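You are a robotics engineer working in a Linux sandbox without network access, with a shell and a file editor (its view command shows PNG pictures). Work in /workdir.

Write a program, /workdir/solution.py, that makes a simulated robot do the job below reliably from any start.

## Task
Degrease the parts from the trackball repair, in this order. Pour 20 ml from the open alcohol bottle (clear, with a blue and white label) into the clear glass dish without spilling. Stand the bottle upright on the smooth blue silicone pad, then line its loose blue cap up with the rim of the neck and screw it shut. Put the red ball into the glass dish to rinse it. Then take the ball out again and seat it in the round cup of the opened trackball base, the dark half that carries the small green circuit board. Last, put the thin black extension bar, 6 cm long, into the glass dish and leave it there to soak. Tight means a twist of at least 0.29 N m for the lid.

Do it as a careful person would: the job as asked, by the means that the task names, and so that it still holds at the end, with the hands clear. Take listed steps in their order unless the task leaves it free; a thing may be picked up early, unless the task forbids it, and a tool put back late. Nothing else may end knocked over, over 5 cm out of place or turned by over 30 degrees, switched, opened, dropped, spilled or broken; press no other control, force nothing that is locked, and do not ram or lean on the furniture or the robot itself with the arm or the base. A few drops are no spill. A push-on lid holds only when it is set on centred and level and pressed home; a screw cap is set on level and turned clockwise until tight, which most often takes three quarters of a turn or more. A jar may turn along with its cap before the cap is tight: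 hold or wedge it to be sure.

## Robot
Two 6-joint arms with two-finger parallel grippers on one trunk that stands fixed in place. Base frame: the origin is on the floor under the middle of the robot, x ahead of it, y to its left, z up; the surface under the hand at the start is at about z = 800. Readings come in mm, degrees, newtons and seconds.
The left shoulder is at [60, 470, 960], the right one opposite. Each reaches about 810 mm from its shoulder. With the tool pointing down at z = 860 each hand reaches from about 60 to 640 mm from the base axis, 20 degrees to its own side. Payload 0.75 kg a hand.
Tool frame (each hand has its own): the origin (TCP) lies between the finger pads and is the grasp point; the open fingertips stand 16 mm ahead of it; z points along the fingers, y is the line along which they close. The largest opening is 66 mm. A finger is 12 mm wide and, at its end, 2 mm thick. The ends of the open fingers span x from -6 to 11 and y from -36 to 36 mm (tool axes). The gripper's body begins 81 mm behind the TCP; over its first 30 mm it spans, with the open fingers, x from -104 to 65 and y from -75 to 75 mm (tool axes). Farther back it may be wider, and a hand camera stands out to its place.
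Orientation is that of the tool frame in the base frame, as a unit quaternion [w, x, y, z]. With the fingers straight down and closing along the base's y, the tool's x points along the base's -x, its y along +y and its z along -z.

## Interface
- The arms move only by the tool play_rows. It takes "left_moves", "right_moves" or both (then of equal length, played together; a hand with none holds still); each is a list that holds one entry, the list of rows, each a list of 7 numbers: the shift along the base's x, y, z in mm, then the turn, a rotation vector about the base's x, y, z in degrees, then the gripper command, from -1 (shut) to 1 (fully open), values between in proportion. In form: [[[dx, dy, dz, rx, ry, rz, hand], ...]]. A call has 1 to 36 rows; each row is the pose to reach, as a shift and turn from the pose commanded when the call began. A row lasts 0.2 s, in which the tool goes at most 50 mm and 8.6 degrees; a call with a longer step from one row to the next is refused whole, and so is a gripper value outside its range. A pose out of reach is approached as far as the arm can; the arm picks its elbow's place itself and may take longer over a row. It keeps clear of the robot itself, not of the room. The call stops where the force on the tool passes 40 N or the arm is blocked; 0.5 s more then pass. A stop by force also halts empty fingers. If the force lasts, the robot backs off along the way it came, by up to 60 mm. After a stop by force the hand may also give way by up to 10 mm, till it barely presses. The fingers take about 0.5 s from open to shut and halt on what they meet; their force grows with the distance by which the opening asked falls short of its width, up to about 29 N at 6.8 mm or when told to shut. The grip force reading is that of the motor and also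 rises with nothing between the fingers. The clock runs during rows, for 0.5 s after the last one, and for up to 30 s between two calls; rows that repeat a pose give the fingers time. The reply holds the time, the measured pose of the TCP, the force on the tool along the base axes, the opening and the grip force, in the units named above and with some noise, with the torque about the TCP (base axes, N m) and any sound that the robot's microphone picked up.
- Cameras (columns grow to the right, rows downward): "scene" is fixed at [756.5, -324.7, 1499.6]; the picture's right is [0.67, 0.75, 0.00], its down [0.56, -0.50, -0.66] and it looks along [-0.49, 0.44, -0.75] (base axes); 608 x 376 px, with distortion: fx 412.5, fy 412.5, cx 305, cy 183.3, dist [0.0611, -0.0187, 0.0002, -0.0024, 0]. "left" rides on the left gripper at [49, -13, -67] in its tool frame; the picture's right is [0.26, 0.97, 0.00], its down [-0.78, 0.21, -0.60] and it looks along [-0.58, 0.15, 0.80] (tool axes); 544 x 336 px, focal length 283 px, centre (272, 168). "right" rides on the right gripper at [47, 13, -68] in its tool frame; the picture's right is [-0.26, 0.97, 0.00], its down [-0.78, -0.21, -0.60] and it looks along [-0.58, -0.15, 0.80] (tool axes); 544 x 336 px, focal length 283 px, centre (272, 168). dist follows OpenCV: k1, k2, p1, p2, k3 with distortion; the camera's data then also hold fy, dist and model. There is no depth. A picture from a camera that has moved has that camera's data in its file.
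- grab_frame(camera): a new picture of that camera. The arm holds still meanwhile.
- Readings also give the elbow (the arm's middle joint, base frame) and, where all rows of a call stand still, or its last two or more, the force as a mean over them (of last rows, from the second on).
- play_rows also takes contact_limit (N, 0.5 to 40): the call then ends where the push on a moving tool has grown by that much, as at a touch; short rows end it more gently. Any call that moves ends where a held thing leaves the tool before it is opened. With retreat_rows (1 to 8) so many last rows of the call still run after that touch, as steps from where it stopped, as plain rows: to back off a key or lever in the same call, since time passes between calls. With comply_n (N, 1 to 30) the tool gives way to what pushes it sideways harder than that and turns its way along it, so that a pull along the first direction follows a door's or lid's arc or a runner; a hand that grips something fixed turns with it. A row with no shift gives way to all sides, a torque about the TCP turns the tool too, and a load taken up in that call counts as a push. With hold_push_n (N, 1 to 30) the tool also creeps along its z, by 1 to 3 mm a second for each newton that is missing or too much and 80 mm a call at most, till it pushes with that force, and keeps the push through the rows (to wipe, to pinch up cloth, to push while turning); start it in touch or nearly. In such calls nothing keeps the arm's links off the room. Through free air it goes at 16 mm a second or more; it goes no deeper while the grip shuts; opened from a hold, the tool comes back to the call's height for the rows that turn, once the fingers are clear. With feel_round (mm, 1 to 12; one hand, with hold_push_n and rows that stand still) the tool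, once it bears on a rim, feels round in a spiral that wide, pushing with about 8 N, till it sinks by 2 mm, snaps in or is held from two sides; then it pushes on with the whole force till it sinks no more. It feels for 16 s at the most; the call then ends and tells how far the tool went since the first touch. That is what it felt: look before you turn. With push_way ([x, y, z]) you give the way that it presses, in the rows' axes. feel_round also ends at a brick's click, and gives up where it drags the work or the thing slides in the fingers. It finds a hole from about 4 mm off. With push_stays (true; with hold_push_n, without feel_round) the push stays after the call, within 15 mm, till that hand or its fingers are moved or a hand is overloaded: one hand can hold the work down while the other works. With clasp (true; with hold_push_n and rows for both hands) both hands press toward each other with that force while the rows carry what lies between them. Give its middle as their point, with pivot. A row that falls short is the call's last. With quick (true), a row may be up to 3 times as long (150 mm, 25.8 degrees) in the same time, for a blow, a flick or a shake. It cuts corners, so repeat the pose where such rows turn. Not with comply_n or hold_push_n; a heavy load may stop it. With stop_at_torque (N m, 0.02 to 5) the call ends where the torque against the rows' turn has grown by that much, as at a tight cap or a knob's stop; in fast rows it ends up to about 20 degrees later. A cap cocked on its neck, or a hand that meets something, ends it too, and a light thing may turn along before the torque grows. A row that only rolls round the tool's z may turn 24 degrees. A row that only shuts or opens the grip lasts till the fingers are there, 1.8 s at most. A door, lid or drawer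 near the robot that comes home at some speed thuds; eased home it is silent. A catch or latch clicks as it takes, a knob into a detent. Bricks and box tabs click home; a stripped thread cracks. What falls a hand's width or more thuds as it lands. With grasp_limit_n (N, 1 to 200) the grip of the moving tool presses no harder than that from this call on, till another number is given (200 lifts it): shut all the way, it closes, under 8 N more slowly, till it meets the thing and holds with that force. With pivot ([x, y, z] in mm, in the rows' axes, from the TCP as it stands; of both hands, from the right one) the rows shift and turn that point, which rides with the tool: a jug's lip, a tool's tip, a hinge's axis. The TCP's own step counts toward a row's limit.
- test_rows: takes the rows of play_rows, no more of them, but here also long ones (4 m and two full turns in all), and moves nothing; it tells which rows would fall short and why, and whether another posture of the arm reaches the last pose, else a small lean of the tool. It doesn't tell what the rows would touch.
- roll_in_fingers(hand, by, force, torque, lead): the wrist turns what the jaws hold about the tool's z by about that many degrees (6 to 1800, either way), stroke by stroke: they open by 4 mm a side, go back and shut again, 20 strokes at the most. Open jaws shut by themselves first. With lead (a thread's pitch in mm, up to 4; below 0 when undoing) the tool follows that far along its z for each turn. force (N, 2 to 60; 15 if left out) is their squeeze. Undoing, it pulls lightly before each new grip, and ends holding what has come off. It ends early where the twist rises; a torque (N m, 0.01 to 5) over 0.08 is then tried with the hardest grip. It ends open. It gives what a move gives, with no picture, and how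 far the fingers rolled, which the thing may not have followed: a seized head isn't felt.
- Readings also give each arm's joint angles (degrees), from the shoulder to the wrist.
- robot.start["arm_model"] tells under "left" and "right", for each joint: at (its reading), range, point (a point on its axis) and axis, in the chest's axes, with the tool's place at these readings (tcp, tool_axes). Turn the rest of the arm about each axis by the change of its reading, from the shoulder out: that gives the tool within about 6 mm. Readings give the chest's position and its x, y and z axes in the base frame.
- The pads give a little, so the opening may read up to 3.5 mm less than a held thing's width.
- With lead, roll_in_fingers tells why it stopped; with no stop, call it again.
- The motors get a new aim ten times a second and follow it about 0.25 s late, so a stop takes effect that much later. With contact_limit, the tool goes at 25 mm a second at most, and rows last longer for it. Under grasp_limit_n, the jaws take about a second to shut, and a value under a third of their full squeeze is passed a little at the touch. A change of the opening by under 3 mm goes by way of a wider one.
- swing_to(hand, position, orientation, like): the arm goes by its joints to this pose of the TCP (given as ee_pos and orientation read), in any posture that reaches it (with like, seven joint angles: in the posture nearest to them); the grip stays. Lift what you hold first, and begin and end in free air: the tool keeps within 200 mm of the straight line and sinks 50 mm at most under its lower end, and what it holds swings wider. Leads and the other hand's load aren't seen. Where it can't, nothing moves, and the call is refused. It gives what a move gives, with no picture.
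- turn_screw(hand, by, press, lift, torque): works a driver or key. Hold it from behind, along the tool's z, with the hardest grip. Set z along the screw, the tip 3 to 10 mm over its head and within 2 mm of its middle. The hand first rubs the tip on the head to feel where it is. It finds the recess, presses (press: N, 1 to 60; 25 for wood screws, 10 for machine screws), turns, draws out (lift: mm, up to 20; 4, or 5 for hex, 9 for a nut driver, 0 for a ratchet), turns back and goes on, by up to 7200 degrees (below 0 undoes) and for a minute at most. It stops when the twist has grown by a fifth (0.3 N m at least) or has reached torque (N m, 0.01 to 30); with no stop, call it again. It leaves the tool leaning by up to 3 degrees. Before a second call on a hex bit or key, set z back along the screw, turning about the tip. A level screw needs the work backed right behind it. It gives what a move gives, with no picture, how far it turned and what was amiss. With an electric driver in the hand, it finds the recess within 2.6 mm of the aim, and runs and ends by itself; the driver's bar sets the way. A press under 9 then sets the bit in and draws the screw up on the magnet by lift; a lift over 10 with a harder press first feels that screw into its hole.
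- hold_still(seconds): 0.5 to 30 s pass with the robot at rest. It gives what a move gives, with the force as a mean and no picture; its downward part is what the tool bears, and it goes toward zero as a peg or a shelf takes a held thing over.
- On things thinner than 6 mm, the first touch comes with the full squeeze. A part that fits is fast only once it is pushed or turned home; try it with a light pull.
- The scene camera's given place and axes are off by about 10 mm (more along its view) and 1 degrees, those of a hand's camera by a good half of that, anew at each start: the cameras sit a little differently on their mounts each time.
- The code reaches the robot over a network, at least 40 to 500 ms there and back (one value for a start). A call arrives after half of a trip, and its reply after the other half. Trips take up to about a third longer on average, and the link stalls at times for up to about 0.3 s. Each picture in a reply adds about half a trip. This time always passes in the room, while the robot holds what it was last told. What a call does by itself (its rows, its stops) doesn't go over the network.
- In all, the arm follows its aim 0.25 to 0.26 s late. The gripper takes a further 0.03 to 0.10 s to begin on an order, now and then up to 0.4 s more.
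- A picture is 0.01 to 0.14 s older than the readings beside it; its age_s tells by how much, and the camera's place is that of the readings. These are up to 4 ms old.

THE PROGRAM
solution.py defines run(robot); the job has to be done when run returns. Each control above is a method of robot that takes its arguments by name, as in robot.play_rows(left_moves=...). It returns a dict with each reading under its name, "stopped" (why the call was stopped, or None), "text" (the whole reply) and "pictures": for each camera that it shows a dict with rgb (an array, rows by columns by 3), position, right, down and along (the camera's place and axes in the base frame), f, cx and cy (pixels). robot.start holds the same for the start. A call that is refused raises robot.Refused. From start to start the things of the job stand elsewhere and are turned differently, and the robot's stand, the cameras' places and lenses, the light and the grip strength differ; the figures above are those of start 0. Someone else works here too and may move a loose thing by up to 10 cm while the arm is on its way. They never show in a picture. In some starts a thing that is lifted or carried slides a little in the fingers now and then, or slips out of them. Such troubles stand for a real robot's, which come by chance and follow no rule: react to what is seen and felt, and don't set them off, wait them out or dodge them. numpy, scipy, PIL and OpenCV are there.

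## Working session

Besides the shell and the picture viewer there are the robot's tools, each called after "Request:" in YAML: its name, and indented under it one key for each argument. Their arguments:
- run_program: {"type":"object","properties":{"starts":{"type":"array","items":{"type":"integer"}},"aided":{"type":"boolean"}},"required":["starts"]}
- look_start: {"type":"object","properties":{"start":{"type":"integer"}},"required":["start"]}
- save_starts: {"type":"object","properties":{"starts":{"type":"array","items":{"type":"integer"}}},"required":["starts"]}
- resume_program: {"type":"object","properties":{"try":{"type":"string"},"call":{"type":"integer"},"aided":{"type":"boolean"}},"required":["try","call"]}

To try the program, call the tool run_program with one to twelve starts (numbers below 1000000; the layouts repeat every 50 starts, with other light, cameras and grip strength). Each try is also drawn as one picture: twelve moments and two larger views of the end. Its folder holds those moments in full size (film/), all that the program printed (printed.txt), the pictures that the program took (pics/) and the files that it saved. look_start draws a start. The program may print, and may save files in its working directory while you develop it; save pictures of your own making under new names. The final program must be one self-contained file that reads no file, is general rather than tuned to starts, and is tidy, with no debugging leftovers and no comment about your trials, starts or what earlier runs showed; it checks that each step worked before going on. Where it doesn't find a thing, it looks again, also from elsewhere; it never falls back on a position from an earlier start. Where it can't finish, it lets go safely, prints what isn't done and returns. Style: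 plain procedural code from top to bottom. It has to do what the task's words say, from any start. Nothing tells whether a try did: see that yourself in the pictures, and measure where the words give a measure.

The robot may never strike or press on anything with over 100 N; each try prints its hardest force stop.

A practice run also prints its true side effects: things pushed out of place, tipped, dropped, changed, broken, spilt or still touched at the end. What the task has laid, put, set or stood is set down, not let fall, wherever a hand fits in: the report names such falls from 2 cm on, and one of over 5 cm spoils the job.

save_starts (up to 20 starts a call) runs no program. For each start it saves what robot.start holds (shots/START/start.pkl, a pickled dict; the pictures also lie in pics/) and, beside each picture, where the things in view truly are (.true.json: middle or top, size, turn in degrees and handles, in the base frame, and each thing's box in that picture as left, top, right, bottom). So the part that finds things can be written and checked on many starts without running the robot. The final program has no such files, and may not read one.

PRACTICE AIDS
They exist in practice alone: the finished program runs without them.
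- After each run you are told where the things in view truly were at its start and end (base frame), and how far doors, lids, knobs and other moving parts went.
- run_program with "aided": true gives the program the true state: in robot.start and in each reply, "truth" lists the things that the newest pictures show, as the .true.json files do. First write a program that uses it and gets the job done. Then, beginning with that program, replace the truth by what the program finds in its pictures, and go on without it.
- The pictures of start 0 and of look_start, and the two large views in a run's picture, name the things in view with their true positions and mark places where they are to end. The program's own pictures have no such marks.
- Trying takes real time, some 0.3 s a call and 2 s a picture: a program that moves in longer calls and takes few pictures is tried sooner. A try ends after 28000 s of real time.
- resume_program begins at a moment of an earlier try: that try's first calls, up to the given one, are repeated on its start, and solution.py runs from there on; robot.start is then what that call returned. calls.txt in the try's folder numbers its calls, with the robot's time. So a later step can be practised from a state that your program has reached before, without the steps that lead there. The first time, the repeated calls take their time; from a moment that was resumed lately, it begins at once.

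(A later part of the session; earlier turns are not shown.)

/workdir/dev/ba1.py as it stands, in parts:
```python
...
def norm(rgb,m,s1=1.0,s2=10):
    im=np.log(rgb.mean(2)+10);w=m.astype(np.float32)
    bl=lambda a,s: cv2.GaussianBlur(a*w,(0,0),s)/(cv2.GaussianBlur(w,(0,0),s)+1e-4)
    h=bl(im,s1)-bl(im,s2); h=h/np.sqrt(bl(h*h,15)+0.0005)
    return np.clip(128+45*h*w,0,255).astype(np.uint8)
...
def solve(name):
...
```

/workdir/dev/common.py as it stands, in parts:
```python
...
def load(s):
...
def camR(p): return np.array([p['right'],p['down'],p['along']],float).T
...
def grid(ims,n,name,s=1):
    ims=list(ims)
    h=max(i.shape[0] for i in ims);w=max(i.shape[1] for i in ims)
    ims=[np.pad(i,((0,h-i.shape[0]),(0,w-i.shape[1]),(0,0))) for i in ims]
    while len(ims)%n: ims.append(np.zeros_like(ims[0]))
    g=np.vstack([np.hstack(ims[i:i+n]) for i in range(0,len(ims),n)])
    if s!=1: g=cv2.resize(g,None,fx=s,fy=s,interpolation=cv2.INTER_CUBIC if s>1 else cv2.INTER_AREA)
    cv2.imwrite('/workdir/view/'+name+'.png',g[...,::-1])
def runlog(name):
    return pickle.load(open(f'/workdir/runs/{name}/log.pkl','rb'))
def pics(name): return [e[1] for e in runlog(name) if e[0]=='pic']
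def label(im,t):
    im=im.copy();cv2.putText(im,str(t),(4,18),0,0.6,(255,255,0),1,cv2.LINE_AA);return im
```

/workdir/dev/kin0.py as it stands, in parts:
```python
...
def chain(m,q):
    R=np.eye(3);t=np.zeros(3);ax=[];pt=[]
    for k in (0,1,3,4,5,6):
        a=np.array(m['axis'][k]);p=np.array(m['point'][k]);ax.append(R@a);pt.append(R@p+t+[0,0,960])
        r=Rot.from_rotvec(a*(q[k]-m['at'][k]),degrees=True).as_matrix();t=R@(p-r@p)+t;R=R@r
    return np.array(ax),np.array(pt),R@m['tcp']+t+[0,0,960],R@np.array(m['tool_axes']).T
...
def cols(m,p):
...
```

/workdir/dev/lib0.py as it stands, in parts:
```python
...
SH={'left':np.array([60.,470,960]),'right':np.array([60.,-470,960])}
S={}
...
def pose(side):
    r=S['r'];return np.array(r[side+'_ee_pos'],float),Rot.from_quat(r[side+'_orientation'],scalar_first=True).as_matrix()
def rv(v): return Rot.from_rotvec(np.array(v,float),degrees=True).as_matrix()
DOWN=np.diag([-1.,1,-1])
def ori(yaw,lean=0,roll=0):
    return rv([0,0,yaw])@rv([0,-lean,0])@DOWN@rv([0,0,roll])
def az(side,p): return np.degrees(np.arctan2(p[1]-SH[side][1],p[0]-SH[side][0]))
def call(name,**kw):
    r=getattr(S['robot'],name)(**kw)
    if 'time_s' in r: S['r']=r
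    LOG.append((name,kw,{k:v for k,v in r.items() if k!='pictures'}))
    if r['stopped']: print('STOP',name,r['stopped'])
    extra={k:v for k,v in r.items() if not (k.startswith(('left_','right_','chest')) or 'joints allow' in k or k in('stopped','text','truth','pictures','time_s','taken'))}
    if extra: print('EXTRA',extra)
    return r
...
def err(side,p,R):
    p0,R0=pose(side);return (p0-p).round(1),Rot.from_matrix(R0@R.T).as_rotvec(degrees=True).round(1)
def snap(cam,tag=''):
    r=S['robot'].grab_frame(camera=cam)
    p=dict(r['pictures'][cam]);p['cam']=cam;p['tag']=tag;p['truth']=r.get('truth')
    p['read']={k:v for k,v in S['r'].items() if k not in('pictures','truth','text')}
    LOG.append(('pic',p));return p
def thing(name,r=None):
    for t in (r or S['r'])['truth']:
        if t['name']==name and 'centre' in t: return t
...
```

```bash
cd /workdir/dev; cat > fr0.py <<'EOF'
from kin0 import *
IX=[0,1,3,4,5,6]
def jac(m,q):
    ax,pt,tcp,R=chain(m,q);return np.array([np.r_[np.cross(ax[k],tcp-pt[k]),ax[k]] for k in range(6)]).T,tcp,R
def ik(m,q,p,R):
    q=np.array(q,float)
    for i in range(10):
        J,t,r=jac(m,q);w=np.array([1,1,1,200,200,200]);e=np.r_[p-t,Rot.from_matrix(R@r.T).as_rotvec()]*w;J=J*w[:,None]
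        q[IX]+=np.degrees(np.linalg.solve(J.T@J+4*np.eye(6),J.T@e))
    return q
if __name__=='__main__':
    L=runlog(sys.argv[1]);side=sys.argv[2];st=L[0][1];m=st['arm_model'][side]
    rd=lambda r:(np.array(r[side+'_ee_pos']),Rot.from_quat(r[side+'_orientation'],scalar_first=True).as_matrix())
    p,R=rd(st);q0=np.array(st[side+'_joint angles'])
    for e in L:
        if e[0]=='play_rows' and side+'_moves' in e[1]:
            row=e[1][side+'_moves'][0][-1];p=p+row[:3];R=Rot.from_rotvec(row[3:6],degrees=True).as_matrix()@R
            r=e[2];q=np.array(r[side+'_joint angles']);qm=ik(m,q,*rd(r));qc=ik(m,q,p,R);J,t,Rr=jac(m,q)
            J[:3]/=1000;tau=J.T@np.r_[r[side+'_wrist_force'],r[side+'_wrist_torque']]
            f=lambda v:' '.join('%5.2f'%x for x in v)
            print(' '.join('%5.1f'%x for x in (q-q0)[IX]),'|',f((qc-qm)[IX]),'|',f(tau),'|',(t-rd(r)[0]).round(1),'X' if any('reach' in k for k in r) else '');q0=q
EOF
python3 fr0.py 004_start0 left | head -44
```

```text
 -1.0  13.8 -35.6   8.3  26.6   2.7 | -0.02  0.33 -0.17  0.23  0.17 -0.14 |  0.97  2.42  5.05 -0.06  3.87  0.04 | [ 0.1 -0.3  0.1] 
 -0.1   0.4  -0.6   0.4   0.5   0.0 |  0.03  0.23  0.36  0.09  0.10 -0.30 |  0.80  2.57  5.79 -0.16  4.56  0.05 | [-0.2 -0.  -0.1] 
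 -0.2  20.1 -27.1  -7.6   2.8 -40.0 |  0.22  1.38 -2.12 -1.61 -0.35 -3.97 |  0.08  0.11  0.02  0.13 -0.05 -0.03 | [ 0.1 -0.   0.4] X
  0.0   0.3   1.7  -1.3  -2.5  -3.5 |  0.20  3.56 -8.80 -1.42  2.92 -4.32 | -0.02  0.67 -0.80  0.10 -2.04 -0.02 | [0.2 0.  0. ] 
 -9.3 -23.4  53.2   1.7 -29.9 -50.1 |  0.08 -1.49  1.10 -0.67 -3.04 -3.35 |  0.28 -1.37 -6.00  0.11 -4.19  0.05 | [-0.2  0.   0.1] 
  0.3  -0.9   1.6  -1.3  -1.8   0.7 |  0.44 -1.35  0.95 -1.20 -3.01 -2.91 |  0.05 -1.50 -6.10  0.17 -4.12 -0.03 | [0.1 0.5 0.2] 
  1.0  -2.0  12.1  -9.2 -33.7  55.1 |  0.55  0.62 -1.05 -2.44 -1.14 -1.01 | -0.33 -1.30 -4.39 -0.19 -2.50  0.08 | [0.4 0.4 0.1] 
 -0.2   0.0   0.1   1.3  -1.3  -0.2 | -0.03  0.90 -0.96 -1.13 -1.16 -2.67 |  0.45 -1.41 -2.85 -0.14 -1.34 -0.06 | [ 0.4  0.4 -0. ] 
 -1.8   9.8  -6.8   9.0 -17.7 -17.3 |  0.12  2.07 -2.49 -2.35 -1.34 -1.46 |  0.77  0.42  4.74  0.03  3.13 -0.07 | [-0.2  0.2  0.1] 
  0.0   1.2  -1.4  -0.1  -0.5  -0.2 |  0.37  1.88 -2.42 -3.76 -0.89  0.10 | -0.21  0.75  4.85  0.04  3.16  0.08 | [-0.4 -0.3  0.2] 
  0.2   0.4  -1.4  -2.2  -8.4   2.0 |  0.51  1.85 -2.84 -4.16 -0.70  0.80 | -0.91  0.35  4.62  0.01  2.87  0.10 | [ 0.3  0.4 -0. ] 
  0.1   0.0  -0.3   1.3  -0.2  -1.0 |  0.59  1.55 -2.60 -4.33 -0.55  0.86 | -0.13  0.39  3.96 -0.09  2.37 -0.07 | [-0.3  0.2  0.2] 
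  3.6 -10.0   4.8  -1.8  56.4  44.2 | -0.06  0.37 -1.70 -0.56 -0.12 -2.89 |  0.48 -0.76 -5.46 -0.03 -3.90 -0.05 | [ 0.1 -0.   0.6] 
 -1.0  -1.4   1.8   1.5  -1.5  -0.2 |  0.04  0.33 -1.54 -0.63 -0.33 -3.18 |  0.13 -0.58 -5.43 -0.09 -3.75 -0.00 | [-0.  -0.3  0.5] 
  0.5  -0.1   0.4  -1.4   0.0  40.0 | -0.00  0.88 -2.54 -0.24  0.47 -3.10 | -0.41  2.75  2.92 -0.07  0.73  0.01 | [-0.  -0.   0.3] 
 -0.2   0.0  -0.3   1.0   0.0   0.1 | -0.22  0.93 -2.43  0.08  0.20 -3.58 |  0.16  2.54  3.21 -0.00  1.27  0.05 | [ 0.  -0.1  0.2] 
  0.5   0.0  -0.3  -1.5   0.3  50.3 | -0.59  1.29 -2.41  0.91  0.14 -3.63 | -0.19  2.26  2.89 -0.07  1.04 -0.05 | [ 0.3  0.3 -0.4] 
 -0.4   0.0   0.0   1.3  -0.4   0.1 | -0.86  1.39 -1.92  1.38  0.05 -4.46 |  0.25 -0.04 -1.26  0.02 -0.94  0.01 | [-0.5  0.2 -0.4] 
 -1.0   0.5  -1.1   1.9   2.4 -91.4 |  0.26  2.23 -2.54 -1.04  0.21 -3.33 |  0.09  1.13  4.08  0.11  2.61  0.04 | [-0.2 -0.1  0.4] 
  0.6   0.0   0.8  -1.5  -2.3  -0.1 |  0.29  1.87 -1.99 -0.97  0.12 -2.70 | -0.27 -1.41 -2.77 -0.05 -1.27 -0.04 | [ 0.5 -0.   0.5] 
 -0.1   0.1   0.3   0.8   0.6 -69.2 |  0.18  0.84 -0.61 -0.92 -1.85 -3.18 | -0.06 -0.30 -0.07  0.10 -0.10  0.05 | [-0.4  0.  -0.7] 
  0.0   0.0   0.3  -0.5  -0.7  -0.5 |  0.34  0.49 -0.58 -1.21 -1.83 -2.90 | -0.11 -1.64 -4.48  0.08 -2.50  0.02 | [ 0.1  0.3 -0.8] 
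 -0.3  -0.1  -0.7   1.0   1.4 -70.3 | -0.33  0.24 -0.03  0.29 -2.93 -4.06 |  0.49  2.04  4.64  0.32  2.40  0.07 | [-0.1  0.5 -0. ] 
  0.2   0.0   0.3  -1.0  -1.3  -0.1 | -0.11 -0.20  0.46  0.06 -3.10 -3.43 | -0.39 -1.72 -4.29 -0.07 -2.31  0.00 | [0.1 0.4 0.4] 
  6.4 -37.0  46.1  -2.9 -37.2 100.4 |  0.69  0.89  0.26 -3.13 -2.57 -0.14 | -0.69 -0.31 -4.00 -0.19 -2.05  0.08 | [ 0.1 -0.2 -0.1] 
 -0.7  -1.1   2.0   2.0  -2.8  -2.1 |  0.43  0.93  0.36 -2.62 -2.95 -0.76 |  0.79  0.00 -3.85  0.15 -2.01 -0.06 | [-0.1  0.   0.1] 
 -0.3  31.7 -41.8   0.7  63.8  -0.7 |  0.21  1.78 -1.37 -1.16 -0.94 -3.43 |  0.09  0.95  4.43 -0.08  2.23  0.09 | [ 0.1  0.  -0. ] 
  0.0   1.3  -0.7   0.0   0.8   0.0 |  0.17  1.87 -1.56 -1.12 -1.09 -3.55 | -0.19  0.93  4.71 -0.06  2.34  0.03 | [-0.1 -0.1 -0.1] 
  2.9  25.0 -43.5   0.0  22.2   0.0 |  0.71 37.67 -73.96 -2.43 36.49 -5.79 | -0.39  1.80  5.01 -0.13  3.89  0.03 | [-0.1 -0.   0.4] X
  0.0   0.2  -0.3   0.0   0.1   0.0 |  1.30 -9.63 21.35 -0.39 -10.21 -6.44 | -0.09  1.96  5.37  0.00  4.19  0.01 | [-0.   0.  -0.2] X
  0.3 -32.4  50.7   0.6 -64.9 -61.1 |  2.06  6.26 -11.69 -3.72  2.44 -0.82 |  0.66 -0.32 -4.89  0.18 -3.17 -0.03 | [ 0.1  0.3 -0. ] 
  0.1  -2.0   1.1  -0.4  -1.5   0.6 |  2.32  6.32 -11.38 -4.20  2.35 -0.22 | -0.08 -0.66 -5.13  0.06 -3.11  0.03 | [-0.1  0.4 -0.3] 
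  1.6  -0.1  -2.1  -3.2   4.2 122.9 |  0.05 10.69 -17.28  1.53  8.50 -4.95 |  0.03  1.73  5.61  0.02  3.06 -0.06 | [ 0.  -0.1  0.7] 
 -1.4   0.3   0.9   3.0  -3.2  -2.3 |  0.29 10.21 -15.59  1.22  7.43 -4.79 |  0.67 -2.44 -2.63  0.13 -0.70 -0.04 | [-0.1 -0.3 -0.2] 
  9.5  22.6 -30.1 -23.6   9.9  -3.7 |  0.04 29.12 -56.61  1.36 27.23 -15.61 | -1.92  2.44  5.95  0.55  4.19  0.09 | [ 0.2 -0.1  0. ] 
  0.5   1.3  -3.0  -1.1   1.7  -0.6 |  0.03 22.56 -43.75  1.61 21.11 -13.16 | -1.86  2.17  6.10  0.65  4.59  0.06 | [-0.2  0.2  0.4] 
-14.5  -2.6   4.2  47.3  -4.6 -103.7 |  1.93 14.36 -27.60 -4.94 11.10  2.70 |  1.50  2.10  5.98 -0.56  4.23  0.00 | [ 0.3  0.  -0.6] 
  0.0   0.1  -0.3  -0.7  -0.1   0.1 |  2.01 13.26 -25.41 -5.14  9.79  2.30 |  0.61 -0.26  0.47  0.23  0.77 -0.01 | [-0.3 -0.2  0.2] 
 12.5   4.0  -0.7 -22.7 -16.9  47.8 |  0.79 21.09 -41.59 -2.62 21.43 -3.04 | -0.04  1.82  5.78  0.12  4.24  0.07 | [0.1 0.2 0.5] 
  0.1   0.9  -1.9  -0.1   0.6   0.7 |  0.57 20.43 -40.26 -1.75 20.83 -3.71 | -0.23  1.97  5.97 -0.14  4.10 -0.06 | [-0.   0.2 -0.6] 
 -8.8  -3.1 -22.4   8.4  68.0  53.4 |  0.29 38.73 -79.65  8.10 40.04 12.46 | -0.23  2.29  0.97 -0.31 -0.58  0.07 | [ 0.3  0.3 -0.1] 
 -0.9  -3.8   4.1   1.3  -1.7   0.0 |  0.49 -55.32 113.16 -21.83 -53.12 -35.84 | -0.78 -2.03 -5.65 -0.05 -4.80  0.10 | [ 0.1  0.4 -0.1] 
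  0.0  -0.2   0.5   0.1  -0.3   0.0 |  0.53 27.46 -53.82  2.43 26.24  0.87 | -0.51 -1.64 -5.70  0.15 -5.04  0.03 | [-0.2  0.1 -0.5] 
  0.0  -0.1  -0.3   0.0   0.5   0.0 |  0.52 13.84 -26.09  1.66 12.39 -2.23 |  0.24  2.53  2.34 -0.21  0.74  0.08 | [-0.1  0.2  0.6] 
```

```bash
cd /workdir/dev; cat > lib1.py <<'EOF'
SG={'left':np.array([-1,1,1,-1,1,-1.]),'right':np.ones(6)}
UP=np.array([59.55,0,300]);FORE=300.;HAND=199.7
def Rz(a): a=np.radians(a);c,s=np.cos(a),np.sin(a);return np.array([[c,-s,0],[s,c,0],[0,0,1]])
def Ry(a): a=np.radians(a);c,s=np.cos(a),np.sin(a);return np.array([[c,0,s],[0,1,0],[-s,0,c]])
def fk(side,q):
    A=Rz(q[0]);F=A@Ry(q[1]+q[2]);R=F@Rz(q[3])@Ry(q[4])@Rz(q[5])
    return SH[side]+A@Ry(q[1])@UP+F[:,2]*FORE+R[:,2]*HAND,R
def ik(side,p,R):
    w=p-R[:,2]*HAND-SH[side];a=np.degrees(np.arctan2(w[1],w[0]));h=np.hypot(w[0],w[1]);d=np.linalg.norm(w);U=np.linalg.norm(UP)
    d=min(d,U+FORE-1e-6);e=np.degrees(np.arctan2(h,w[2]))
    q1=e-np.degrees(np.arccos((U*U+d*d-FORE**2)/(2*U*d)))-np.degrees(np.arctan2(UP[0],UP[2]))
    q12=e+np.degrees(np.arccos((FORE**2+d*d-U*U)/(2*FORE*d)))
    W=(Rz(a)@Ry(q12)).T@R
    s=1 if W[0,2]>=0 else -1
    return np.array([a,q1,q12-q1,*np.degrees([np.arctan2(s*W[1,2],s*W[0,2]),s*np.arccos(np.clip(W[2,2],-1,1)),np.arctan2(s*W[2,1],-s*W[2,0])])])
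CMD={}
def cmd(side):
    if side not in CMD: CMD[side]=pose(side)
    return CMD[side]
def play(side,poses,grip=None,**kw):
    p0,R0=cmd(side)
    if grip is not None: S['grip'][side]=grip
    rows=[[*map(float,p-p0),*map(float,Rot.from_matrix(R@R0.T).as_rotvec(degrees=True)),S['grip'][side]] for p,R in poses]
    r=call('play_rows',**{side+'_moves':[rows]},**kw);CMD[side]=poses[-1];return r
def line(a,b,v=35,w=7):
    d=b[0]-a[0];r=Rot.from_matrix(b[1]@a[1].T).as_rotvec(degrees=True)
    n=int(max(1,np.ceil(max(np.linalg.norm(d)/v,np.linalg.norm(r)/w))))
    return [(a[0]+d*i/n,rv(r*i/n)@a[1]) for i in range(1,n+1)]
def goto(side,p,R,grip=None,v=35,w=7,**kw): return play(side,line(cmd(side),(np.array(p,float),R),v,w),grip,**kw)
OUT=open('out.txt','w')
def say(*a): print(*a,file=OUT,flush=True)
def f(v,fm='%5.2f'): return ' '.join(fm%x for x in v)
def show(side,tag=''):
    e=err(side,*cmd(side));say(tag,'q',f(ik(side,*pose(side)),'%6.2f'),'| c-q',f(ik(side,*cmd(side))-ik(side,*pose(side))),'| p',f(pose(side)[0],'%6.1f'),'| e',f(e[0],'%4.1f'),'| F',f(S['r'][side+'_wrist_force'],'%5.1f'))
EOF
cat > e2.py <<'EOF'
def exp(robot):
    side='left';p=np.array([420,150,930.]);R=ori(az(side,p))
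    goto(side,p,R);show(side,'arr')
    call('hold_still',seconds=3);show(side,'hld')
    call('hold_still',seconds=10);show(side,'hld')
    q0=ik(side,p,R)
    for j,st in ((0,.15),(1,.3),(2,.4),(3,.7),(4,.7),(5,.7)):
        for k in (1,2,3,4,3,2,1,0,-1,-2,-3,0):
            q=q0.copy();q[j]+=k*st
            play(side,[fk(side,q)]);show(side,'j%d %2d'%(j,k))
EOF
cat lib0.py lib1.py e2.py > ../solution.py
```

```text
(no output)
```

Request:
run_program:
  starts: [0]

```text
start 0: the program ran to its end; ended at 88 s after 75 calls; force stops 0; side effects: none; picture: runs/005_start0/film.png
truly, at the start (base frame, mm): alcohol bottle middle [317.0, 31.0, 854.0], turned 1.0 degrees; glass dish middle [400.0, -87.0, 811.0], turned -70.0 degrees; blue silicone pad top [420.0, 150.0, 803.0], turned -90.0 degrees; red trackball ball middle [500.0, -190.0, 824.0], turned -90.0 degrees; trackball's ball cup top [591.0, 45.0, 807.0], turned -90.0 degrees; black extension bar middle [558.0, -50.0, 807.0], turned -90.0 degrees; blue silicone pad middle [420.0, 150.0, 801.0], turned -90.0 degrees; small white dish middle [500.0, -190.0, 810.0], turned -90.0 degrees; battery test button middle [512.0, -250.0, 819.0], slid to -0.0 (shut 0.0, open 2.0); lid middle [460.0, 20.0, 808.0], turned -90.0 degrees; battery tester middle [550.0, -250.0, 816.0], turned -90.0 degrees; cooling fan rotor middle [560.0, -390.0, 810.0], turned to -0.0 degrees (shut 0.0, open 360.0); small cooling fan middle [560.0, -390.0, 809.0], turned -90.0 degrees; grey and purple screwdriver middle [645.0, -84.0, 814.0], turned 97.0 degrees; trackball base middle [614.0, 29.0, 814.0], turned -90.0 degrees; steel screw dish middle [665.0, -285.0, 809.0], turned -90.0 degrees
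truly, at the end (base frame, mm): alcohol bottle middle [317.0, 31.0, 854.0], turned 1.0 degrees; glass dish middle [400.0, -87.0, 811.0], turned -70.0 degrees; blue silicone pad top [420.0, 150.0, 803.0], turned -90.0 degrees; red trackball ball middle [500.0, -190.0, 824.0], turned -90.0 degrees; trackball's ball cup top [591.0, 45.0, 807.0], turned -90.0 degrees; black extension bar middle [558.0, -50.0, 807.0], turned -90.0 degrees; blue silicone pad middle [420.0, 150.0, 801.0], turned -90.0 degrees; lid middle [460.0, 20.0, 808.0], turned -90.0 degrees; small white dish middle [500.0, -190.0, 810.0], turned -90.0 degrees; battery test button middle [512.0, -250.0, 819.0], slid to -0.0 (shut 0.0, open 2.0); trackball base middle [614.0, 29.0, 814.0], turned -90.0 degrees; green grid mat middle [651.0, 99.0, 801.0], turned -90.0 degrees; crocodile clip jaw middle [685.0, 147.0, 816.0], turned to -0.0 degrees (shut 0.0, open 24.0); steel crocodile clip middle [685.0, 149.0, 813.0], turned -90.0 degrees; small nut socket middle [685.0, 178.0, 815.0], turned -90.0 degrees; battery tester middle [550.0, -250.0, 816.0], turned -90.0 degrees
truly, parts that move: battery test button slides from 0 (shut) to 2 (open) mm: -0 at the start, -0 to -0 on the way, -0 at the end; cooling fan rotor turns from 0 (shut) to 360 (open) degrees: -0 at the start, -0 to -0 on the way, -0 at the end; crocodile clip jaw turns from 0 (shut) to 24 (open) degrees: -0 at the start, -0 to -0 on the way, -0 at the end
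```

```bash
cd /workdir; cat $(ls -d runs/*|tail -1)/out.txt | cut -d'|' -f1,2,4,5 | sed -E 's/ q [^|]*\|/ /'
```

```text
arr  c-q -0.29  0.87 -0.92  0.84 -0.49 -0.18 | e -4.5  3.4  2.6 | F -11.8  10.6  -1.5
hld  c-q -0.35  0.68 -0.58  0.87 -0.40 -0.39 | e -2.8  2.5  2.8 | F  -9.2   7.9  -0.2
hld  c-q -0.37  0.61 -0.47  0.79 -0.21 -0.29 | e -1.7  2.1  2.7 | F  -4.5   3.7   0.3
j0  1  c-q -0.22  0.60 -0.49  0.79 -0.20 -0.39 | e -2.5  1.2  2.6 | F  -4.4   3.5   1.0
j0  2  c-q -0.20  0.63 -0.53  0.79 -0.18 -0.52 | e -2.8  1.1  2.6 | F  -3.3   2.1   1.3
j0  3  c-q -0.16  0.63 -0.55  0.79 -0.17 -0.48 | e -3.0  0.9  2.5 | F  -1.4   1.2   1.6
j0  4  c-q -0.14  0.54 -0.41  0.83 -0.31 -0.52 | e -3.1  0.6  2.4 | F  -1.4   0.3   1.0
j0  3  c-q -0.29  0.54 -0.41  0.83 -0.31 -0.52 | e -2.3  1.6  2.4 | F  -8.5   7.1  -1.2
j0  2  c-q -0.43  0.58 -0.49  0.79 -0.17 -0.24 | e -1.4  2.4  2.4 | F  -8.3   8.1  -0.9
j0  1  c-q -0.47  0.54 -0.41  0.79 -0.22 -0.39 | e -0.9  2.6  2.5 | F  -6.4   6.1  -0.1
j0  0  c-q -0.43  0.55 -0.43  0.79 -0.20 -0.34 | e -1.2  2.3  2.4 | F  -6.5   6.5   0.4
j0 -1  c-q -0.48  0.49 -0.37  0.79 -0.21 -0.35 | e -0.8  2.4  2.3 | F  -6.3   6.2  -0.2
j0 -2  c-q -0.52  0.49 -0.31  0.79 -0.25 -0.24 | e -0.4  2.7  2.5 | F  -6.6   7.9  -0.6
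j0 -3  c-q -0.48  0.42 -0.25  0.79 -0.25 -0.41 | e -0.5  2.2  2.3 | F  -5.9   6.7   1.1
j0  0  c-q -0.25  0.40 -0.29  0.80 -0.55 -0.53 | e -2.7  1.6  1.9 | F  -9.8   8.4  -1.7
j1  1  c-q -0.27  0.76 -0.36  0.79 -0.18 -0.51 | e -1.7  1.0  4.5 | F  -2.1   0.8   3.6
j1  2  c-q -0.30  0.72 -0.25  0.80 -0.32 -0.58 | e -1.5  1.1  4.8 | F  -4.6   3.7   2.7
j1  3  c-q -0.27  0.62 -0.20  0.81 -0.33 -0.51 | e -1.6  0.7  4.3 | F  -4.7   2.9   2.4
j1  4  c-q -0.30  0.68 -0.30  0.78 -0.25 -0.58 | e -1.5  1.1  4.3 | F  -5.4   3.9   2.2
j1  3  c-q -0.27  0.15 -0.14  0.76 -0.42 -0.40 | e -1.7  1.1  0.6 | F  -4.6   2.4   0.0
j1  2  c-q -0.30 -0.12 -0.21  0.80 -0.50 -0.43 | e -2.2  1.7 -2.0 | F  -2.0   1.9   0.6
j1  1  c-q -0.33 -0.42  0.02  0.80 -0.72 -0.46 | e -2.0  1.8 -3.4 | F -11.1   8.8  -5.1
j1  0  c-q -0.34 -0.74  0.09  0.80 -0.77 -0.48 | e -1.9  1.9 -5.7 | F  -3.7   2.2  -3.8
j1 -1  c-q -0.33 -0.97 -0.01  0.82 -0.49 -0.47 | e -1.7  1.5 -8.1 | F   6.9  -6.8  -1.0
j1 -2  c-q -0.34 -1.28  0.03  0.82 -0.52 -0.48 | e -1.7  1.6 -10.5 | F   4.0  -3.8  -3.1
j1 -3  c-q -0.32 -1.49 -0.07  0.78 -0.40 -0.46 | e -1.8  1.7 -12.9 | F   4.3  -4.4  -3.8
j1  0  c-q -0.32 -0.68 -0.06  0.78 -0.32 -0.46 | e -1.3  1.2 -6.0 | F  11.0 -10.9   3.0
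j2  1  c-q -0.34 -0.58 -0.07  0.83 -0.12 -0.49 | e -0.8  0.7 -5.2 | F  10.2  -8.6   1.3
j2  2  c-q -0.33 -0.64  0.35  0.80 -0.33 -0.47 | e  0.1 -0.0 -3.6 | F   9.3  -8.5   0.8
j2  3  c-q -0.36 -0.60  0.34  0.81 -0.33 -0.51 | e  0.3  0.1 -3.2 | F   9.1  -8.2   1.1
j2  4  c-q -0.36 -0.60 -0.09  0.88 -0.32 -0.53 | e -1.5  1.3 -5.4 | F  10.9  -9.3   2.5
j2  3  c-q -0.37 -0.57 -0.57  0.88 -0.28 -0.54 | e -3.0  2.8 -7.4 | F  -4.1   3.6  -4.3
j2  2  c-q -0.32 -0.58 -0.57  0.80 -0.45 -0.46 | e -3.6  3.1 -7.6 | F  -6.0   4.2  -3.3
j2  1  c-q -0.35 -0.60 -0.39  0.85 -0.51 -0.50 | e -3.0  2.6 -6.9 | F  -7.1   6.5  -5.2
j2  0  c-q -0.34 -0.55 -0.41  0.80 -0.47 -0.48 | e -2.8  2.7 -6.6 | F  -7.9   6.7  -4.6
j2 -1  c-q -0.33 -0.46 -0.63  0.78 -0.37 -0.46 | e -3.3  3.0 -7.0 | F  -3.2   2.8  -2.6
j2 -2  c-q -0.37 -0.53 -0.48  0.88 -0.45 -0.52 | e -3.0  2.8 -6.9 | F  -7.6   6.3  -4.5
j2 -3  c-q -0.34 -0.54 -0.71  0.84 -0.51 -0.48 | e -4.0  3.5 -8.2 | F  -6.7   6.0  -5.1
j2  0  c-q -0.36 -0.46  0.24  0.84 -0.33 -0.50 | e -0.1  0.3 -2.6 | F   4.6  -4.6   0.8
j3  1  c-q -0.40 -0.55  0.16  1.21 -0.28 -0.47 | e -0.9 -0.2 -3.8 | F   9.3  -9.0   4.3
j3  2  c-q -0.45 -0.55  0.10  1.36 -0.42 -0.49 | e -1.6  0.3 -4.2 | F   0.3  -0.3  -1.6
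j3  3  c-q -0.48 -0.53  0.09  1.42 -0.41 -0.88 | e -1.6  0.3 -4.1 | F   8.9  -7.6   1.3
j3  4  c-q -0.48 -0.46 -0.04  1.07 -0.24 -0.79 | e -0.7  1.2 -4.2 | F   0.9  -0.8  -1.9
j3  3  c-q -0.43 -0.42 -0.10  0.63 -0.24 -0.65 | e -0.3  2.2 -4.1 | F   2.5  -2.4   0.5
j3  2  c-q -0.42 -0.46 -0.03  0.57 -0.29 -0.68 | e -0.1  2.2 -4.1 | F   4.0  -2.8  -0.6
j3  1  c-q -0.46 -0.46 -0.07  0.50 -0.27 -0.61 | e  0.2  2.6 -4.2 | F   3.3  -3.4  -0.1
j3  0  c-q -0.49 -0.42 -0.11  0.92 -0.23 -0.81 | e -0.5  1.8 -4.1 | F   2.7  -3.6  -0.1
j3 -1  c-q -0.46 -0.49  0.01  0.63 -0.39 -0.61 | e -0.0  2.3 -4.0 | F   3.7  -1.9   1.1
j3 -2  c-q -0.45 -0.46 -0.03  0.42 -0.32 -0.61 | e  0.4  2.8 -4.0 | F   4.0  -3.3  -0.5
j3 -3  c-q -0.47 -0.50 -0.01  0.88 -0.37 -0.54 | e -0.5  1.7 -4.1 | F   1.8  -1.3  -0.9
j3  0  c-q -0.46 -0.49  0.01  1.11 -0.46 -0.56 | e -1.3  1.3 -4.0 | F   0.4   0.8  -2.5
j4  1  c-q -0.47 -0.50  0.04  1.05 -0.30 -0.55 | e -0.6  1.0 -3.9 | F   2.3  -2.3  -1.8
j4  2  c-q -0.45 -0.48 -0.01  1.04 -0.19 -0.52 | e -0.6  0.8 -4.0 | F   3.2  -3.1  -1.2
j4  3  c-q -0.44 -0.46 -0.01  0.98 -0.01 -0.50 | e -0.0  0.4 -3.8 | F   3.9  -3.3  -0.9
j4  4  c-q -0.42 -0.40 -0.12  0.95 -0.49 -0.46 | e -1.7  1.8 -3.7 | F  -4.4   4.2  -4.0
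j4  3  c-q -0.46 -0.34 -0.23  1.03 -0.38 -0.53 | e -1.7  1.9 -3.8 | F   7.3  -6.5   2.2
j4  2  c-q -0.43 -0.43 -0.08  1.01 -0.42 -0.50 | e -1.5  1.5 -3.9 | F   7.7  -7.4   1.0
j4  1  c-q -0.46 -0.38 -0.16  1.08 -0.94 -0.54 | e -3.1  2.9 -3.8 | F  -6.3   6.3  -2.8
j4  0  c-q -0.43 -0.43 -0.05  1.02 -0.86 -0.50 | e -2.5  2.4 -3.8 | F  -1.1   2.7  -0.4
j4 -1  c-q -0.42 -0.42 -0.04  1.03 -0.97 -0.50 | e -2.8  2.5 -3.7 | F  -4.4   3.4  -1.7
j4 -2  c-q -0.44 -0.41 -0.02  1.04 -0.72 -0.54 | e -1.9  2.0 -3.6 | F   2.1  -2.0   0.5
j4 -3  c-q -0.43 -0.42 -0.07  1.06 -0.75 -0.54 | e -2.3  2.2 -3.9 | F   0.5  -0.6  -1.0
j4  0  c-q -0.42 -0.38 -0.05  1.02  0.06 -0.50 | e -0.1  0.2 -3.4 | F   3.6  -2.2  -0.5
j5  1  c-q -0.45 -0.43  0.03  1.07 -0.44 -0.21 | e -1.1  1.2 -3.4 | F   2.6  -2.2   0.6
j5  2  c-q -0.44 -0.34 -0.11  1.02 -0.29 -0.47 | e -1.1  1.3 -3.4 | F   2.6  -2.4   0.2
j5  3  c-q -0.44 -0.35 -0.10  1.02 -0.30 -0.53 | e -1.1  1.3 -3.4 | F   1.5  -2.4  -1.0
j5  4  c-q -0.43 -0.34 -0.12  1.01 -0.29 -0.29 | e -1.2  1.3 -3.4 | F   2.7  -2.2   0.8
j5  3  c-q -0.44 -0.32 -0.15  1.02 -0.28 -0.85 | e -1.2  1.4 -3.4 | F   3.3  -2.9   0.0
j5  2  c-q -0.46 -0.40 -0.04  1.06 -0.41 -0.64 | e -1.2  1.4 -3.5 | F   2.6  -2.8   1.8
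j5  1  c-q -0.45 -0.38 -0.07  1.06 -0.40 -1.08 | e -1.3  1.4 -3.5 | F   3.7  -1.5  -0.4
j5  0  c-q -0.46 -0.36 -0.10  1.07 -0.38 -0.92 | e -1.3  1.5 -3.5 | F   4.1  -3.0   1.0
j5 -1  c-q -0.47 -0.36 -0.11  1.08 -0.37 -0.75 | e -1.3  1.5 -3.5 | F   3.3  -3.0  -0.3
j5 -2  c-q -0.46 -0.34 -0.14  1.08 -0.35 -1.08 | e -1.4  1.5 -3.5 | F   3.1  -3.2   0.0
j5 -3  c-q -0.47 -0.32 -0.17  1.09 -0.33 -0.82 | e -1.4  1.6 -3.5 | F   3.4  -2.6   0.4
j5  0  c-q -0.45 -0.25 -0.28  1.03 -0.20 -0.39 | e -1.4  1.6 -3.5 | F   1.5  -0.7  -0.1
```

```bash
cd /workdir/dev; python3 - <<'EOF'
from kin0 import *
for name in ('004_start0','004_start3'):
    P=pickle.load(open(f'/workdir/runs/{name}/poses.pkl','rb'));am=runlog(name)[0][1]['arm_model']
    for side in ('left','right'):
        Q=[p for p in P if p['cam']==side and p['sd'][:3].max()<1.2]
        y=np.array([np.r_[p['position']-p['t0'],Rot.from_matrix(camR(p)@p['R0'].T).as_rotvec(degrees=True)] for p in Q])
        C=[cols(am[side],p)[0] for p in Q];w=np.array([1,1,1,5,5,5])
        ks=['q%d'%i for i in range(6)]+['t0','t1','t2','ct0','ct1','ct2','cr0','cr1','cr2']
        A=np.array([[c[k]*w for k in ks] for c in C]).transpose(0,2,1).reshape(-1,len(ks))
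        x=np.linalg.solve(A.T@A+np.diag([1 if k[:2]=='cr' else .01 for k in ks]),A.T@(y*w).ravel());r=y-(A@x).reshape(-1,6)/w
        if side=='left': x[[0,3,5]]*=-1
        print(name,side,x.round(2).tolist(),r.std(0))
EOF
```

```text
004_start0 left [0.57, -0.22, 0.38, -1.81, -0.92, -2.65, -1.29, 1.41, 0.75, -5.6, -2.3, -9.17, -0.08, -0.21, -0.0] [0.29 0.39 0.46 0.07 0.06 0.06]
004_start0 right [-1.03, -0.61, 0.71, 3.33, -1.79, 1.77, -2.62, -1.5, 2.23, 1.57, 7.61, 2.64, -0.11, -0.51, 0.03] [0.37 0.71 0.89 0.08 0.11 0.09]
004_start3 left [0.88, -0.08, 0.19, -2.77, -1.39, 0.84, -4.38, 2.92, 1.66, 0.96, -3.52, -5.53, -0.44, -0.03, 0.04] [0.57 0.41 0.35 0.08 0.12 0.04]
004_start3 right [-0.66, 0.03, -0.22, 1.96, -0.86, 0.03, -4.3, -2.55, 0.6, -0.56, 2.92, -6.64, -0.68, 0.05, -0.02] [0.37 0.33 0.37 0.05 0.06 0.03]
```

```bash
cd /workdir/dev; cat > lib2.py <<'EOF'
CAL={'left':np.array([0.57, -0.22, 0.38, -1.81, -0.92, -2.65, -1.29, 1.41, 0.75, -5.6, -2.3, -9.17, -0.08, -0.21, -0.0]),
 'right':np.array([-1.03, -0.61, 0.71, 3.33, -1.79, 1.77, -2.62, -1.5, 2.23, 1.57, 7.61, 2.64, -0.11, -0.51, 0.03])}
PLAY=np.array([.15,1.0,.4,.35,.35,.25])
SLACK={'left':np.zeros(6),'right':np.zeros(6)}
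def jac(side,q):
    p,R=fk(side,q);J=[]
    for k in range(6):
        d=np.zeros(6);d[k]=.01;a,B=fk(side,q+d);J.append(np.r_[a-p,Rot.from_matrix(B@R.T).as_rotvec()*200]/.01)
    return np.array(J).T
def ikn(side,p,R,q,it=6,damp=.02):
    q=q.copy()
    for i in range(it):
        a,B=fk(side,q);J=jac(side,q);q+=np.linalg.solve(J.T@J+damp*np.eye(6),J.T@np.r_[p-a,Rot.from_matrix(R@B.T).as_rotvec()*200])
    return q
def joints(side): return ikn(side,*pose(side),np.delete(S['r'][side+'_joint angles'],2)*SG[side],2)
def true(side):
    p,R=fk(side,joints(side)+CAL[side][:6]);return p+CAL[side][6:9],R
def toread(side,p,R): return fk(side,ik(side,np.array(p,float)-CAL[side][6:9],R)-CAL[side][:6])
def step(side,target,grip=None,v=35,w=7,**kw):
    q0=joints(side);c0=ikn(side,*cmd(side),q0)
    r=goto(side,*target,grip,v,w,**kw)
    q1=joints(side);c1=ikn(side,*cmd(side),q1)
    SLACK[side]=np.clip(SLACK[side]+(c1-c0)-(q1-q0),-PLAY,PLAY)
    big=np.abs(q1-q0)>2;SLACK[side][big]=(PLAY*np.sign(q1-q0))[big]
    return r
def go(side,p,R,grip=None,v=35,w=7,n=0,**kw):
    p=np.array(p,float)
    if np.linalg.norm(p-true(side)[0])>100 or Rot.from_matrix(R@true(side)[1].T).magnitude()>.4: r=step(side,toread(side,p,R),grip,v,w,**kw)
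    else: n+=1
    for i in range(n):
        q=joints(side);d=ikn(side,p-CAL[side][6:9],R,q+CAL[side][:6])-q-CAL[side][:6]
        kick=(PLAY*np.sign(d)-SLACK[side])*np.clip(np.abs(d)/.25,0,1)
        r=step(side,fk(side,ikn(side,*cmd(side),q)+d+kick),grip,v,w,**kw)
        a,B=true(side);e=Rot.from_matrix(B@R.T).as_rotvec(degrees=True)
        say('   settle',side,i,f(a-p),'|',f(e),'|',f(joints(side),'%.0f'))
        if np.linalg.norm(a-p)<1.2 and np.linalg.norm(e)<.5: break
    return r
def tell(*names):
    for n in names: say(S['r']['time_s'],{k:v for k,v in (thing(n) or {}).items() if k not in('size','box','foot_top_z')})
EOF
cat > e3.py <<'EOF'
def exp(robot):
    for s in SH: CMD[s]=(pose(s)[0],DOWN)
    b=np.array(thing('alcohol bottle')['centre']);d=np.array(thing('glass dish')['centre'])
    go('left',[270,110,900],ori(-60,30));snap('left','bottle')
    go('left',[250,150,870],ori(-60,50));snap('left','bottle')
    R=ori(az('right',b),60);g=np.r_[b[:2],852]
    go('right',g-70*R[:,2]+[0,0,60],R);snap('right','pre')
    go('right',g-60*R[:,2]-[0,0,15],R,n=1);snap('right','pre');snap('left','pre')
    go('right',g,R,v=12,n=3);snap('right','at');snap('left','at');tell('alcohol bottle')
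    play('right',[cmd('right')]*3,-1);say(S['r']['right_finger_gap'],S['r']['right_finger_force']);tell('alcohol bottle');snap('right','held')
    go('right',g+[0,0,60],R,v=15,n=1);tell('alcohol bottle');snap('right','held');snap('left','held')
    a=az('right',d);u=Rz(a)[:,0]
    lip=R.T@(u*11+[0,0,56])
    go('left',np.r_[d[:2],890]-u*40+Rz(a)[:,1]*110,ori(a-90,45))
    def at(t,h):
        Q=ori(a,60-t);return np.r_[d[:2],h]-u*12-Q@lip,Q
    go('right',*at(0,965),v=20)
    go('right',*at(30,930),v=20,w=4)
    for t in (45,55,60,64,68,72,76,80,84):
        go('right',*at(t,max(850,832+108*np.cos(np.radians(t)))),v=10,w=1.5,n=1)
        say('tilt',t);tell('alcohol bottle','glass dish');snap('left','t%d'%t);snap('right','t%d'%t)
    snap('scene')
    go('right',*at(40,925),v=15,w=4)
    go('right',*at(0,950),v=20,w=4,n=1);snap('left','after');snap('right','after');tell('alcohol bottle','glass dish')
EOF
cat lib0.py lib1.py lib2.py e3.py > ../solution.py
```

```text
(no output)
```

Request:
run_program:
  starts: [0]
  aided: true

```text
start 0: the program crashed; ended at 55 s after 27 calls; force stops 1, the hardest at 47 N; side effects: none; picture: runs/006_start0/film.png
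truly, at the start (base frame, mm): alcohol bottle middle [317.0, 31.0, 854.0], turned 1.0 degrees; glass dish middle [400.0, -87.0, 811.0], turned -70.0 degrees; blue silicone pad top [420.0, 150.0, 803.0], turned -90.0 degrees; red trackball ball middle [500.0, -190.0, 824.0], turned -90.0 degrees; trackball's ball cup top [591.0, 45.0, 807.0], turned -90.0 degrees; black extension bar middle [558.0, -50.0, 807.0], turned -90.0 degrees; blue silicone pad middle [420.0, 150.0, 801.0], turned -90.0 degrees; small white dish middle [500.0, -190.0, 810.0], turned -90.0 degrees; battery test button middle [512.0, -250.0, 819.0], slid to -0.0 (shut 0.0, open 2.0); lid middle [460.0, 20.0, 808.0], turned -90.0 degrees; battery tester middle [550.0, -250.0, 816.0], turned -90.0 degrees; cooling fan rotor middle [560.0, -390.0, 810.0], turned to -0.0 degrees (shut 0.0, open 360.0); small cooling fan middle [560.0, -390.0, 809.0], turned -90.0 degrees; grey and purple screwdriver middle [645.0, -84.0, 814.0], turned 97.0 degrees; trackball base middle [614.0, 29.0, 814.0], turned -90.0 degrees; steel screw dish middle [665.0, -285.0, 809.0], turned -90.0 degrees
truly, at the end (base frame, mm): alcohol bottle middle [317.0, 31.0, 854.0], turned 1.0 degrees; glass dish middle [400.0, -87.0, 811.0], turned -70.0 degrees; blue silicone pad top [420.0, 150.0, 803.0], turned -90.0 degrees; red trackball ball middle [500.0, -190.0, 824.0], turned -90.0 degrees; trackball's ball cup top [591.0, 45.0, 807.0], turned -90.0 degrees; black extension bar middle [558.0, -50.0, 807.0], turned -90.0 degrees; blue silicone pad middle [420.0, 150.0, 801.0], turned -90.0 degrees; lid middle [460.0, 20.0, 808.0], turned -90.0 degrees; trackball base middle [614.0, 29.0, 814.0], turned -90.0 degrees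; battery test button middle [512.0, -250.0, 819.0], slid to -0.0 (shut 0.0, open 2.0); small white dish middle [500.0, -190.0, 810.0], turned -90.0 degrees; battery tester middle [550.0, -250.0, 816.0], turned -90.0 degrees; green grid mat middle [651.0, 99.0, 801.0], turned -90.0 degrees; cooling fan plug middle [775.0, -335.0, 950.0], turned -90.0 degrees; grey and purple screwdriver middle [645.0, -84.0, 814.0], turned 97.0 degrees; cooling fan lead middle [694.0, -331.0, 860.0]
truly, parts that move: battery test button slides from 0 (shut) to 2 (open) mm: -0 at the start, -0 to -0 on the way, -0 at the end; cooling fan rotor turns from 0 (shut) to 360 (open) degrees: -0 at the start, -0 to -0 on the way, -0 at the end; crocodile clip jaw turns from 0 (shut) to 24 (open) degrees: -0 at the start, -0 to -0 on the way, -0 at the end; scroll wheel turns from 0 (shut) to 360 (open) degrees: 0 at the start, 0 to 0 on the way, 0 at the end
rm can': "row 1 (row 1: the arm would meet the robot's body; short by 5.0 mm and 2.0 degrees)", 'stops so far': '1, the hardest at 47 N', 'stopped in row 2 (right hand)': 'the force on the tool passed its limit at 47 N (the readings are from after the stop); the commanded pose is now the measured one'}
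EXTRA {'stops so far': '1, the hardest at 47 N'}
EXTRA {'stops so far': '1, the hardest at 47 N'}
EXTRA {'stops so far': '1, the hardest at 47 N'}
EXTRA {'left hand out of reach, approached as far as the arm can': "row 1 (row 1: the arm can't take that pose from this posture; short by 29.0 mm and 3.0 degrees)", 'stops so far': '1, the hardest at 47 N'}
EXTRA {'stops so far': '1, the hardest at 47 N'}
EXTRA {'right hand out of reach, approached as far as the arm can': 'row 8 (row 8: the arm is stretched; short by 3.0 mm and 4.0 degrees)', 'stops so far': '1, the hardest at 47 N'}
EXTRA {'right hand out of reach, approached as far as the arm can': 'row 4 (row 4: the arm is stretched; short by 2.0 mm and 3.0 degrees)', 'stops so far': '1, the hardest at 47 N'}
Traceback (most recent call last):
  File "solution.py", line 45, in run
    try: exp(robot)
         ~~~^^^^^^^
  File "solution.py", line 139, in exp
    go('right',*at(t,max(850,832+108*np.cos(np.radians(t)))),v=10,w=1.5,n=1)
    ~~^^^^^^^^^^^^^^^^^^^^^^^^^^^^^^^^^^^^^^^^^^^^^^^^^^^^^^^^^^^^^^^^^^^^^^
  File "solution.py", line 113, in go
    r=step(side,fk(side,ikn(side,*cmd(side),q)+d+kick),grip,v,w,**kw)
  File "solution.py", line 101, in step
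    r=goto(side,*target,grip,v,w,**kw)
  File "solution.py", line 75, in goto
    def goto(side,p,R,grip=None,v=35,w=7,**kw): return play(side,line(cmd(side),(np.array(p,float),R),v,w),grip,**kw)
                                                       ~~~~^^^^^^^^^^^^^^^^^^^^^^^^^^^^^^^^^^^^^^^^^^^^^^^^^^^^^^^^^^
  File "solution.py", line 70, in play
    r=call('play_rows',**{side+'_moves':[rows]},**kw);CMD[side]=poses[-1];return r
  File "solution.py", line 17, in call
    r=getattr(S['robot'],name)(**kw)
Refused: the rows must be a list of 1 to 36 entries
```

```bash
cd /workdir/dev; R=$(ls ../runs|tail -1); cat ../runs/$R/out.txt | cut -c1-150 | grep -v "glass dish.*'tilt': 0}"; python3 -c "
from common import *
P=pics('$R')
grid([label(p['rgb'][::-1,::-1],p['tag']) for p in P if p['cam']=='left'][:15],3,'a')
grid([label(p['rgb'][::-1,::-1],p['tag']) for p in P if p['cam']=='right'][:15],3,'b')
"
```

```text
   settle left 0  6.94 -16.25 13.15 |  8.54  5.28 -0.02 | -60 1 137 -20 3 25
   settle right 0  1.50 -25.94 92.48 | -3.32  7.02 -4.72 | 62 6 120 -42 2 42
   settle right 1 -62.55 -110.42 -32.10 | -30.55 21.14 -1.85 | 63 11 128 6 19 -7
   settle right 0 -2.02 -149.92 20.41 | -31.92 -3.27 -4.23 | 61 11 124 -58 18 39
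   settle right 1 -52.42 -146.37 -30.44 | -30.29 13.32 -3.25 | 62 16 126 -18 13 12
   settle right 2 -51.72 -146.84 -30.78 | -29.58 13.48 -2.78 | 62 16 126 -14 12 8
28.8 {'name': 'alcohol bottle', 'centre': [317.0, 31.0, 854.0], 'yaw': 1.0, 'tilt': 0}
0.0 22.9
31.9 {'name': 'alcohol bottle', 'centre': [317.0, 31.0, 854.0], 'yaw': 1.0, 'tilt': 0}
   settle right 0 28.68 -363.07 289.76 | -5.89 -24.27 -38.83 | 42 -43 127 -54 35 29
44.9 {'name': 'alcohol bottle', 'centre': [317.0, 31.0, 854.0], 'yaw': 1.0, 'tilt': 0}
```

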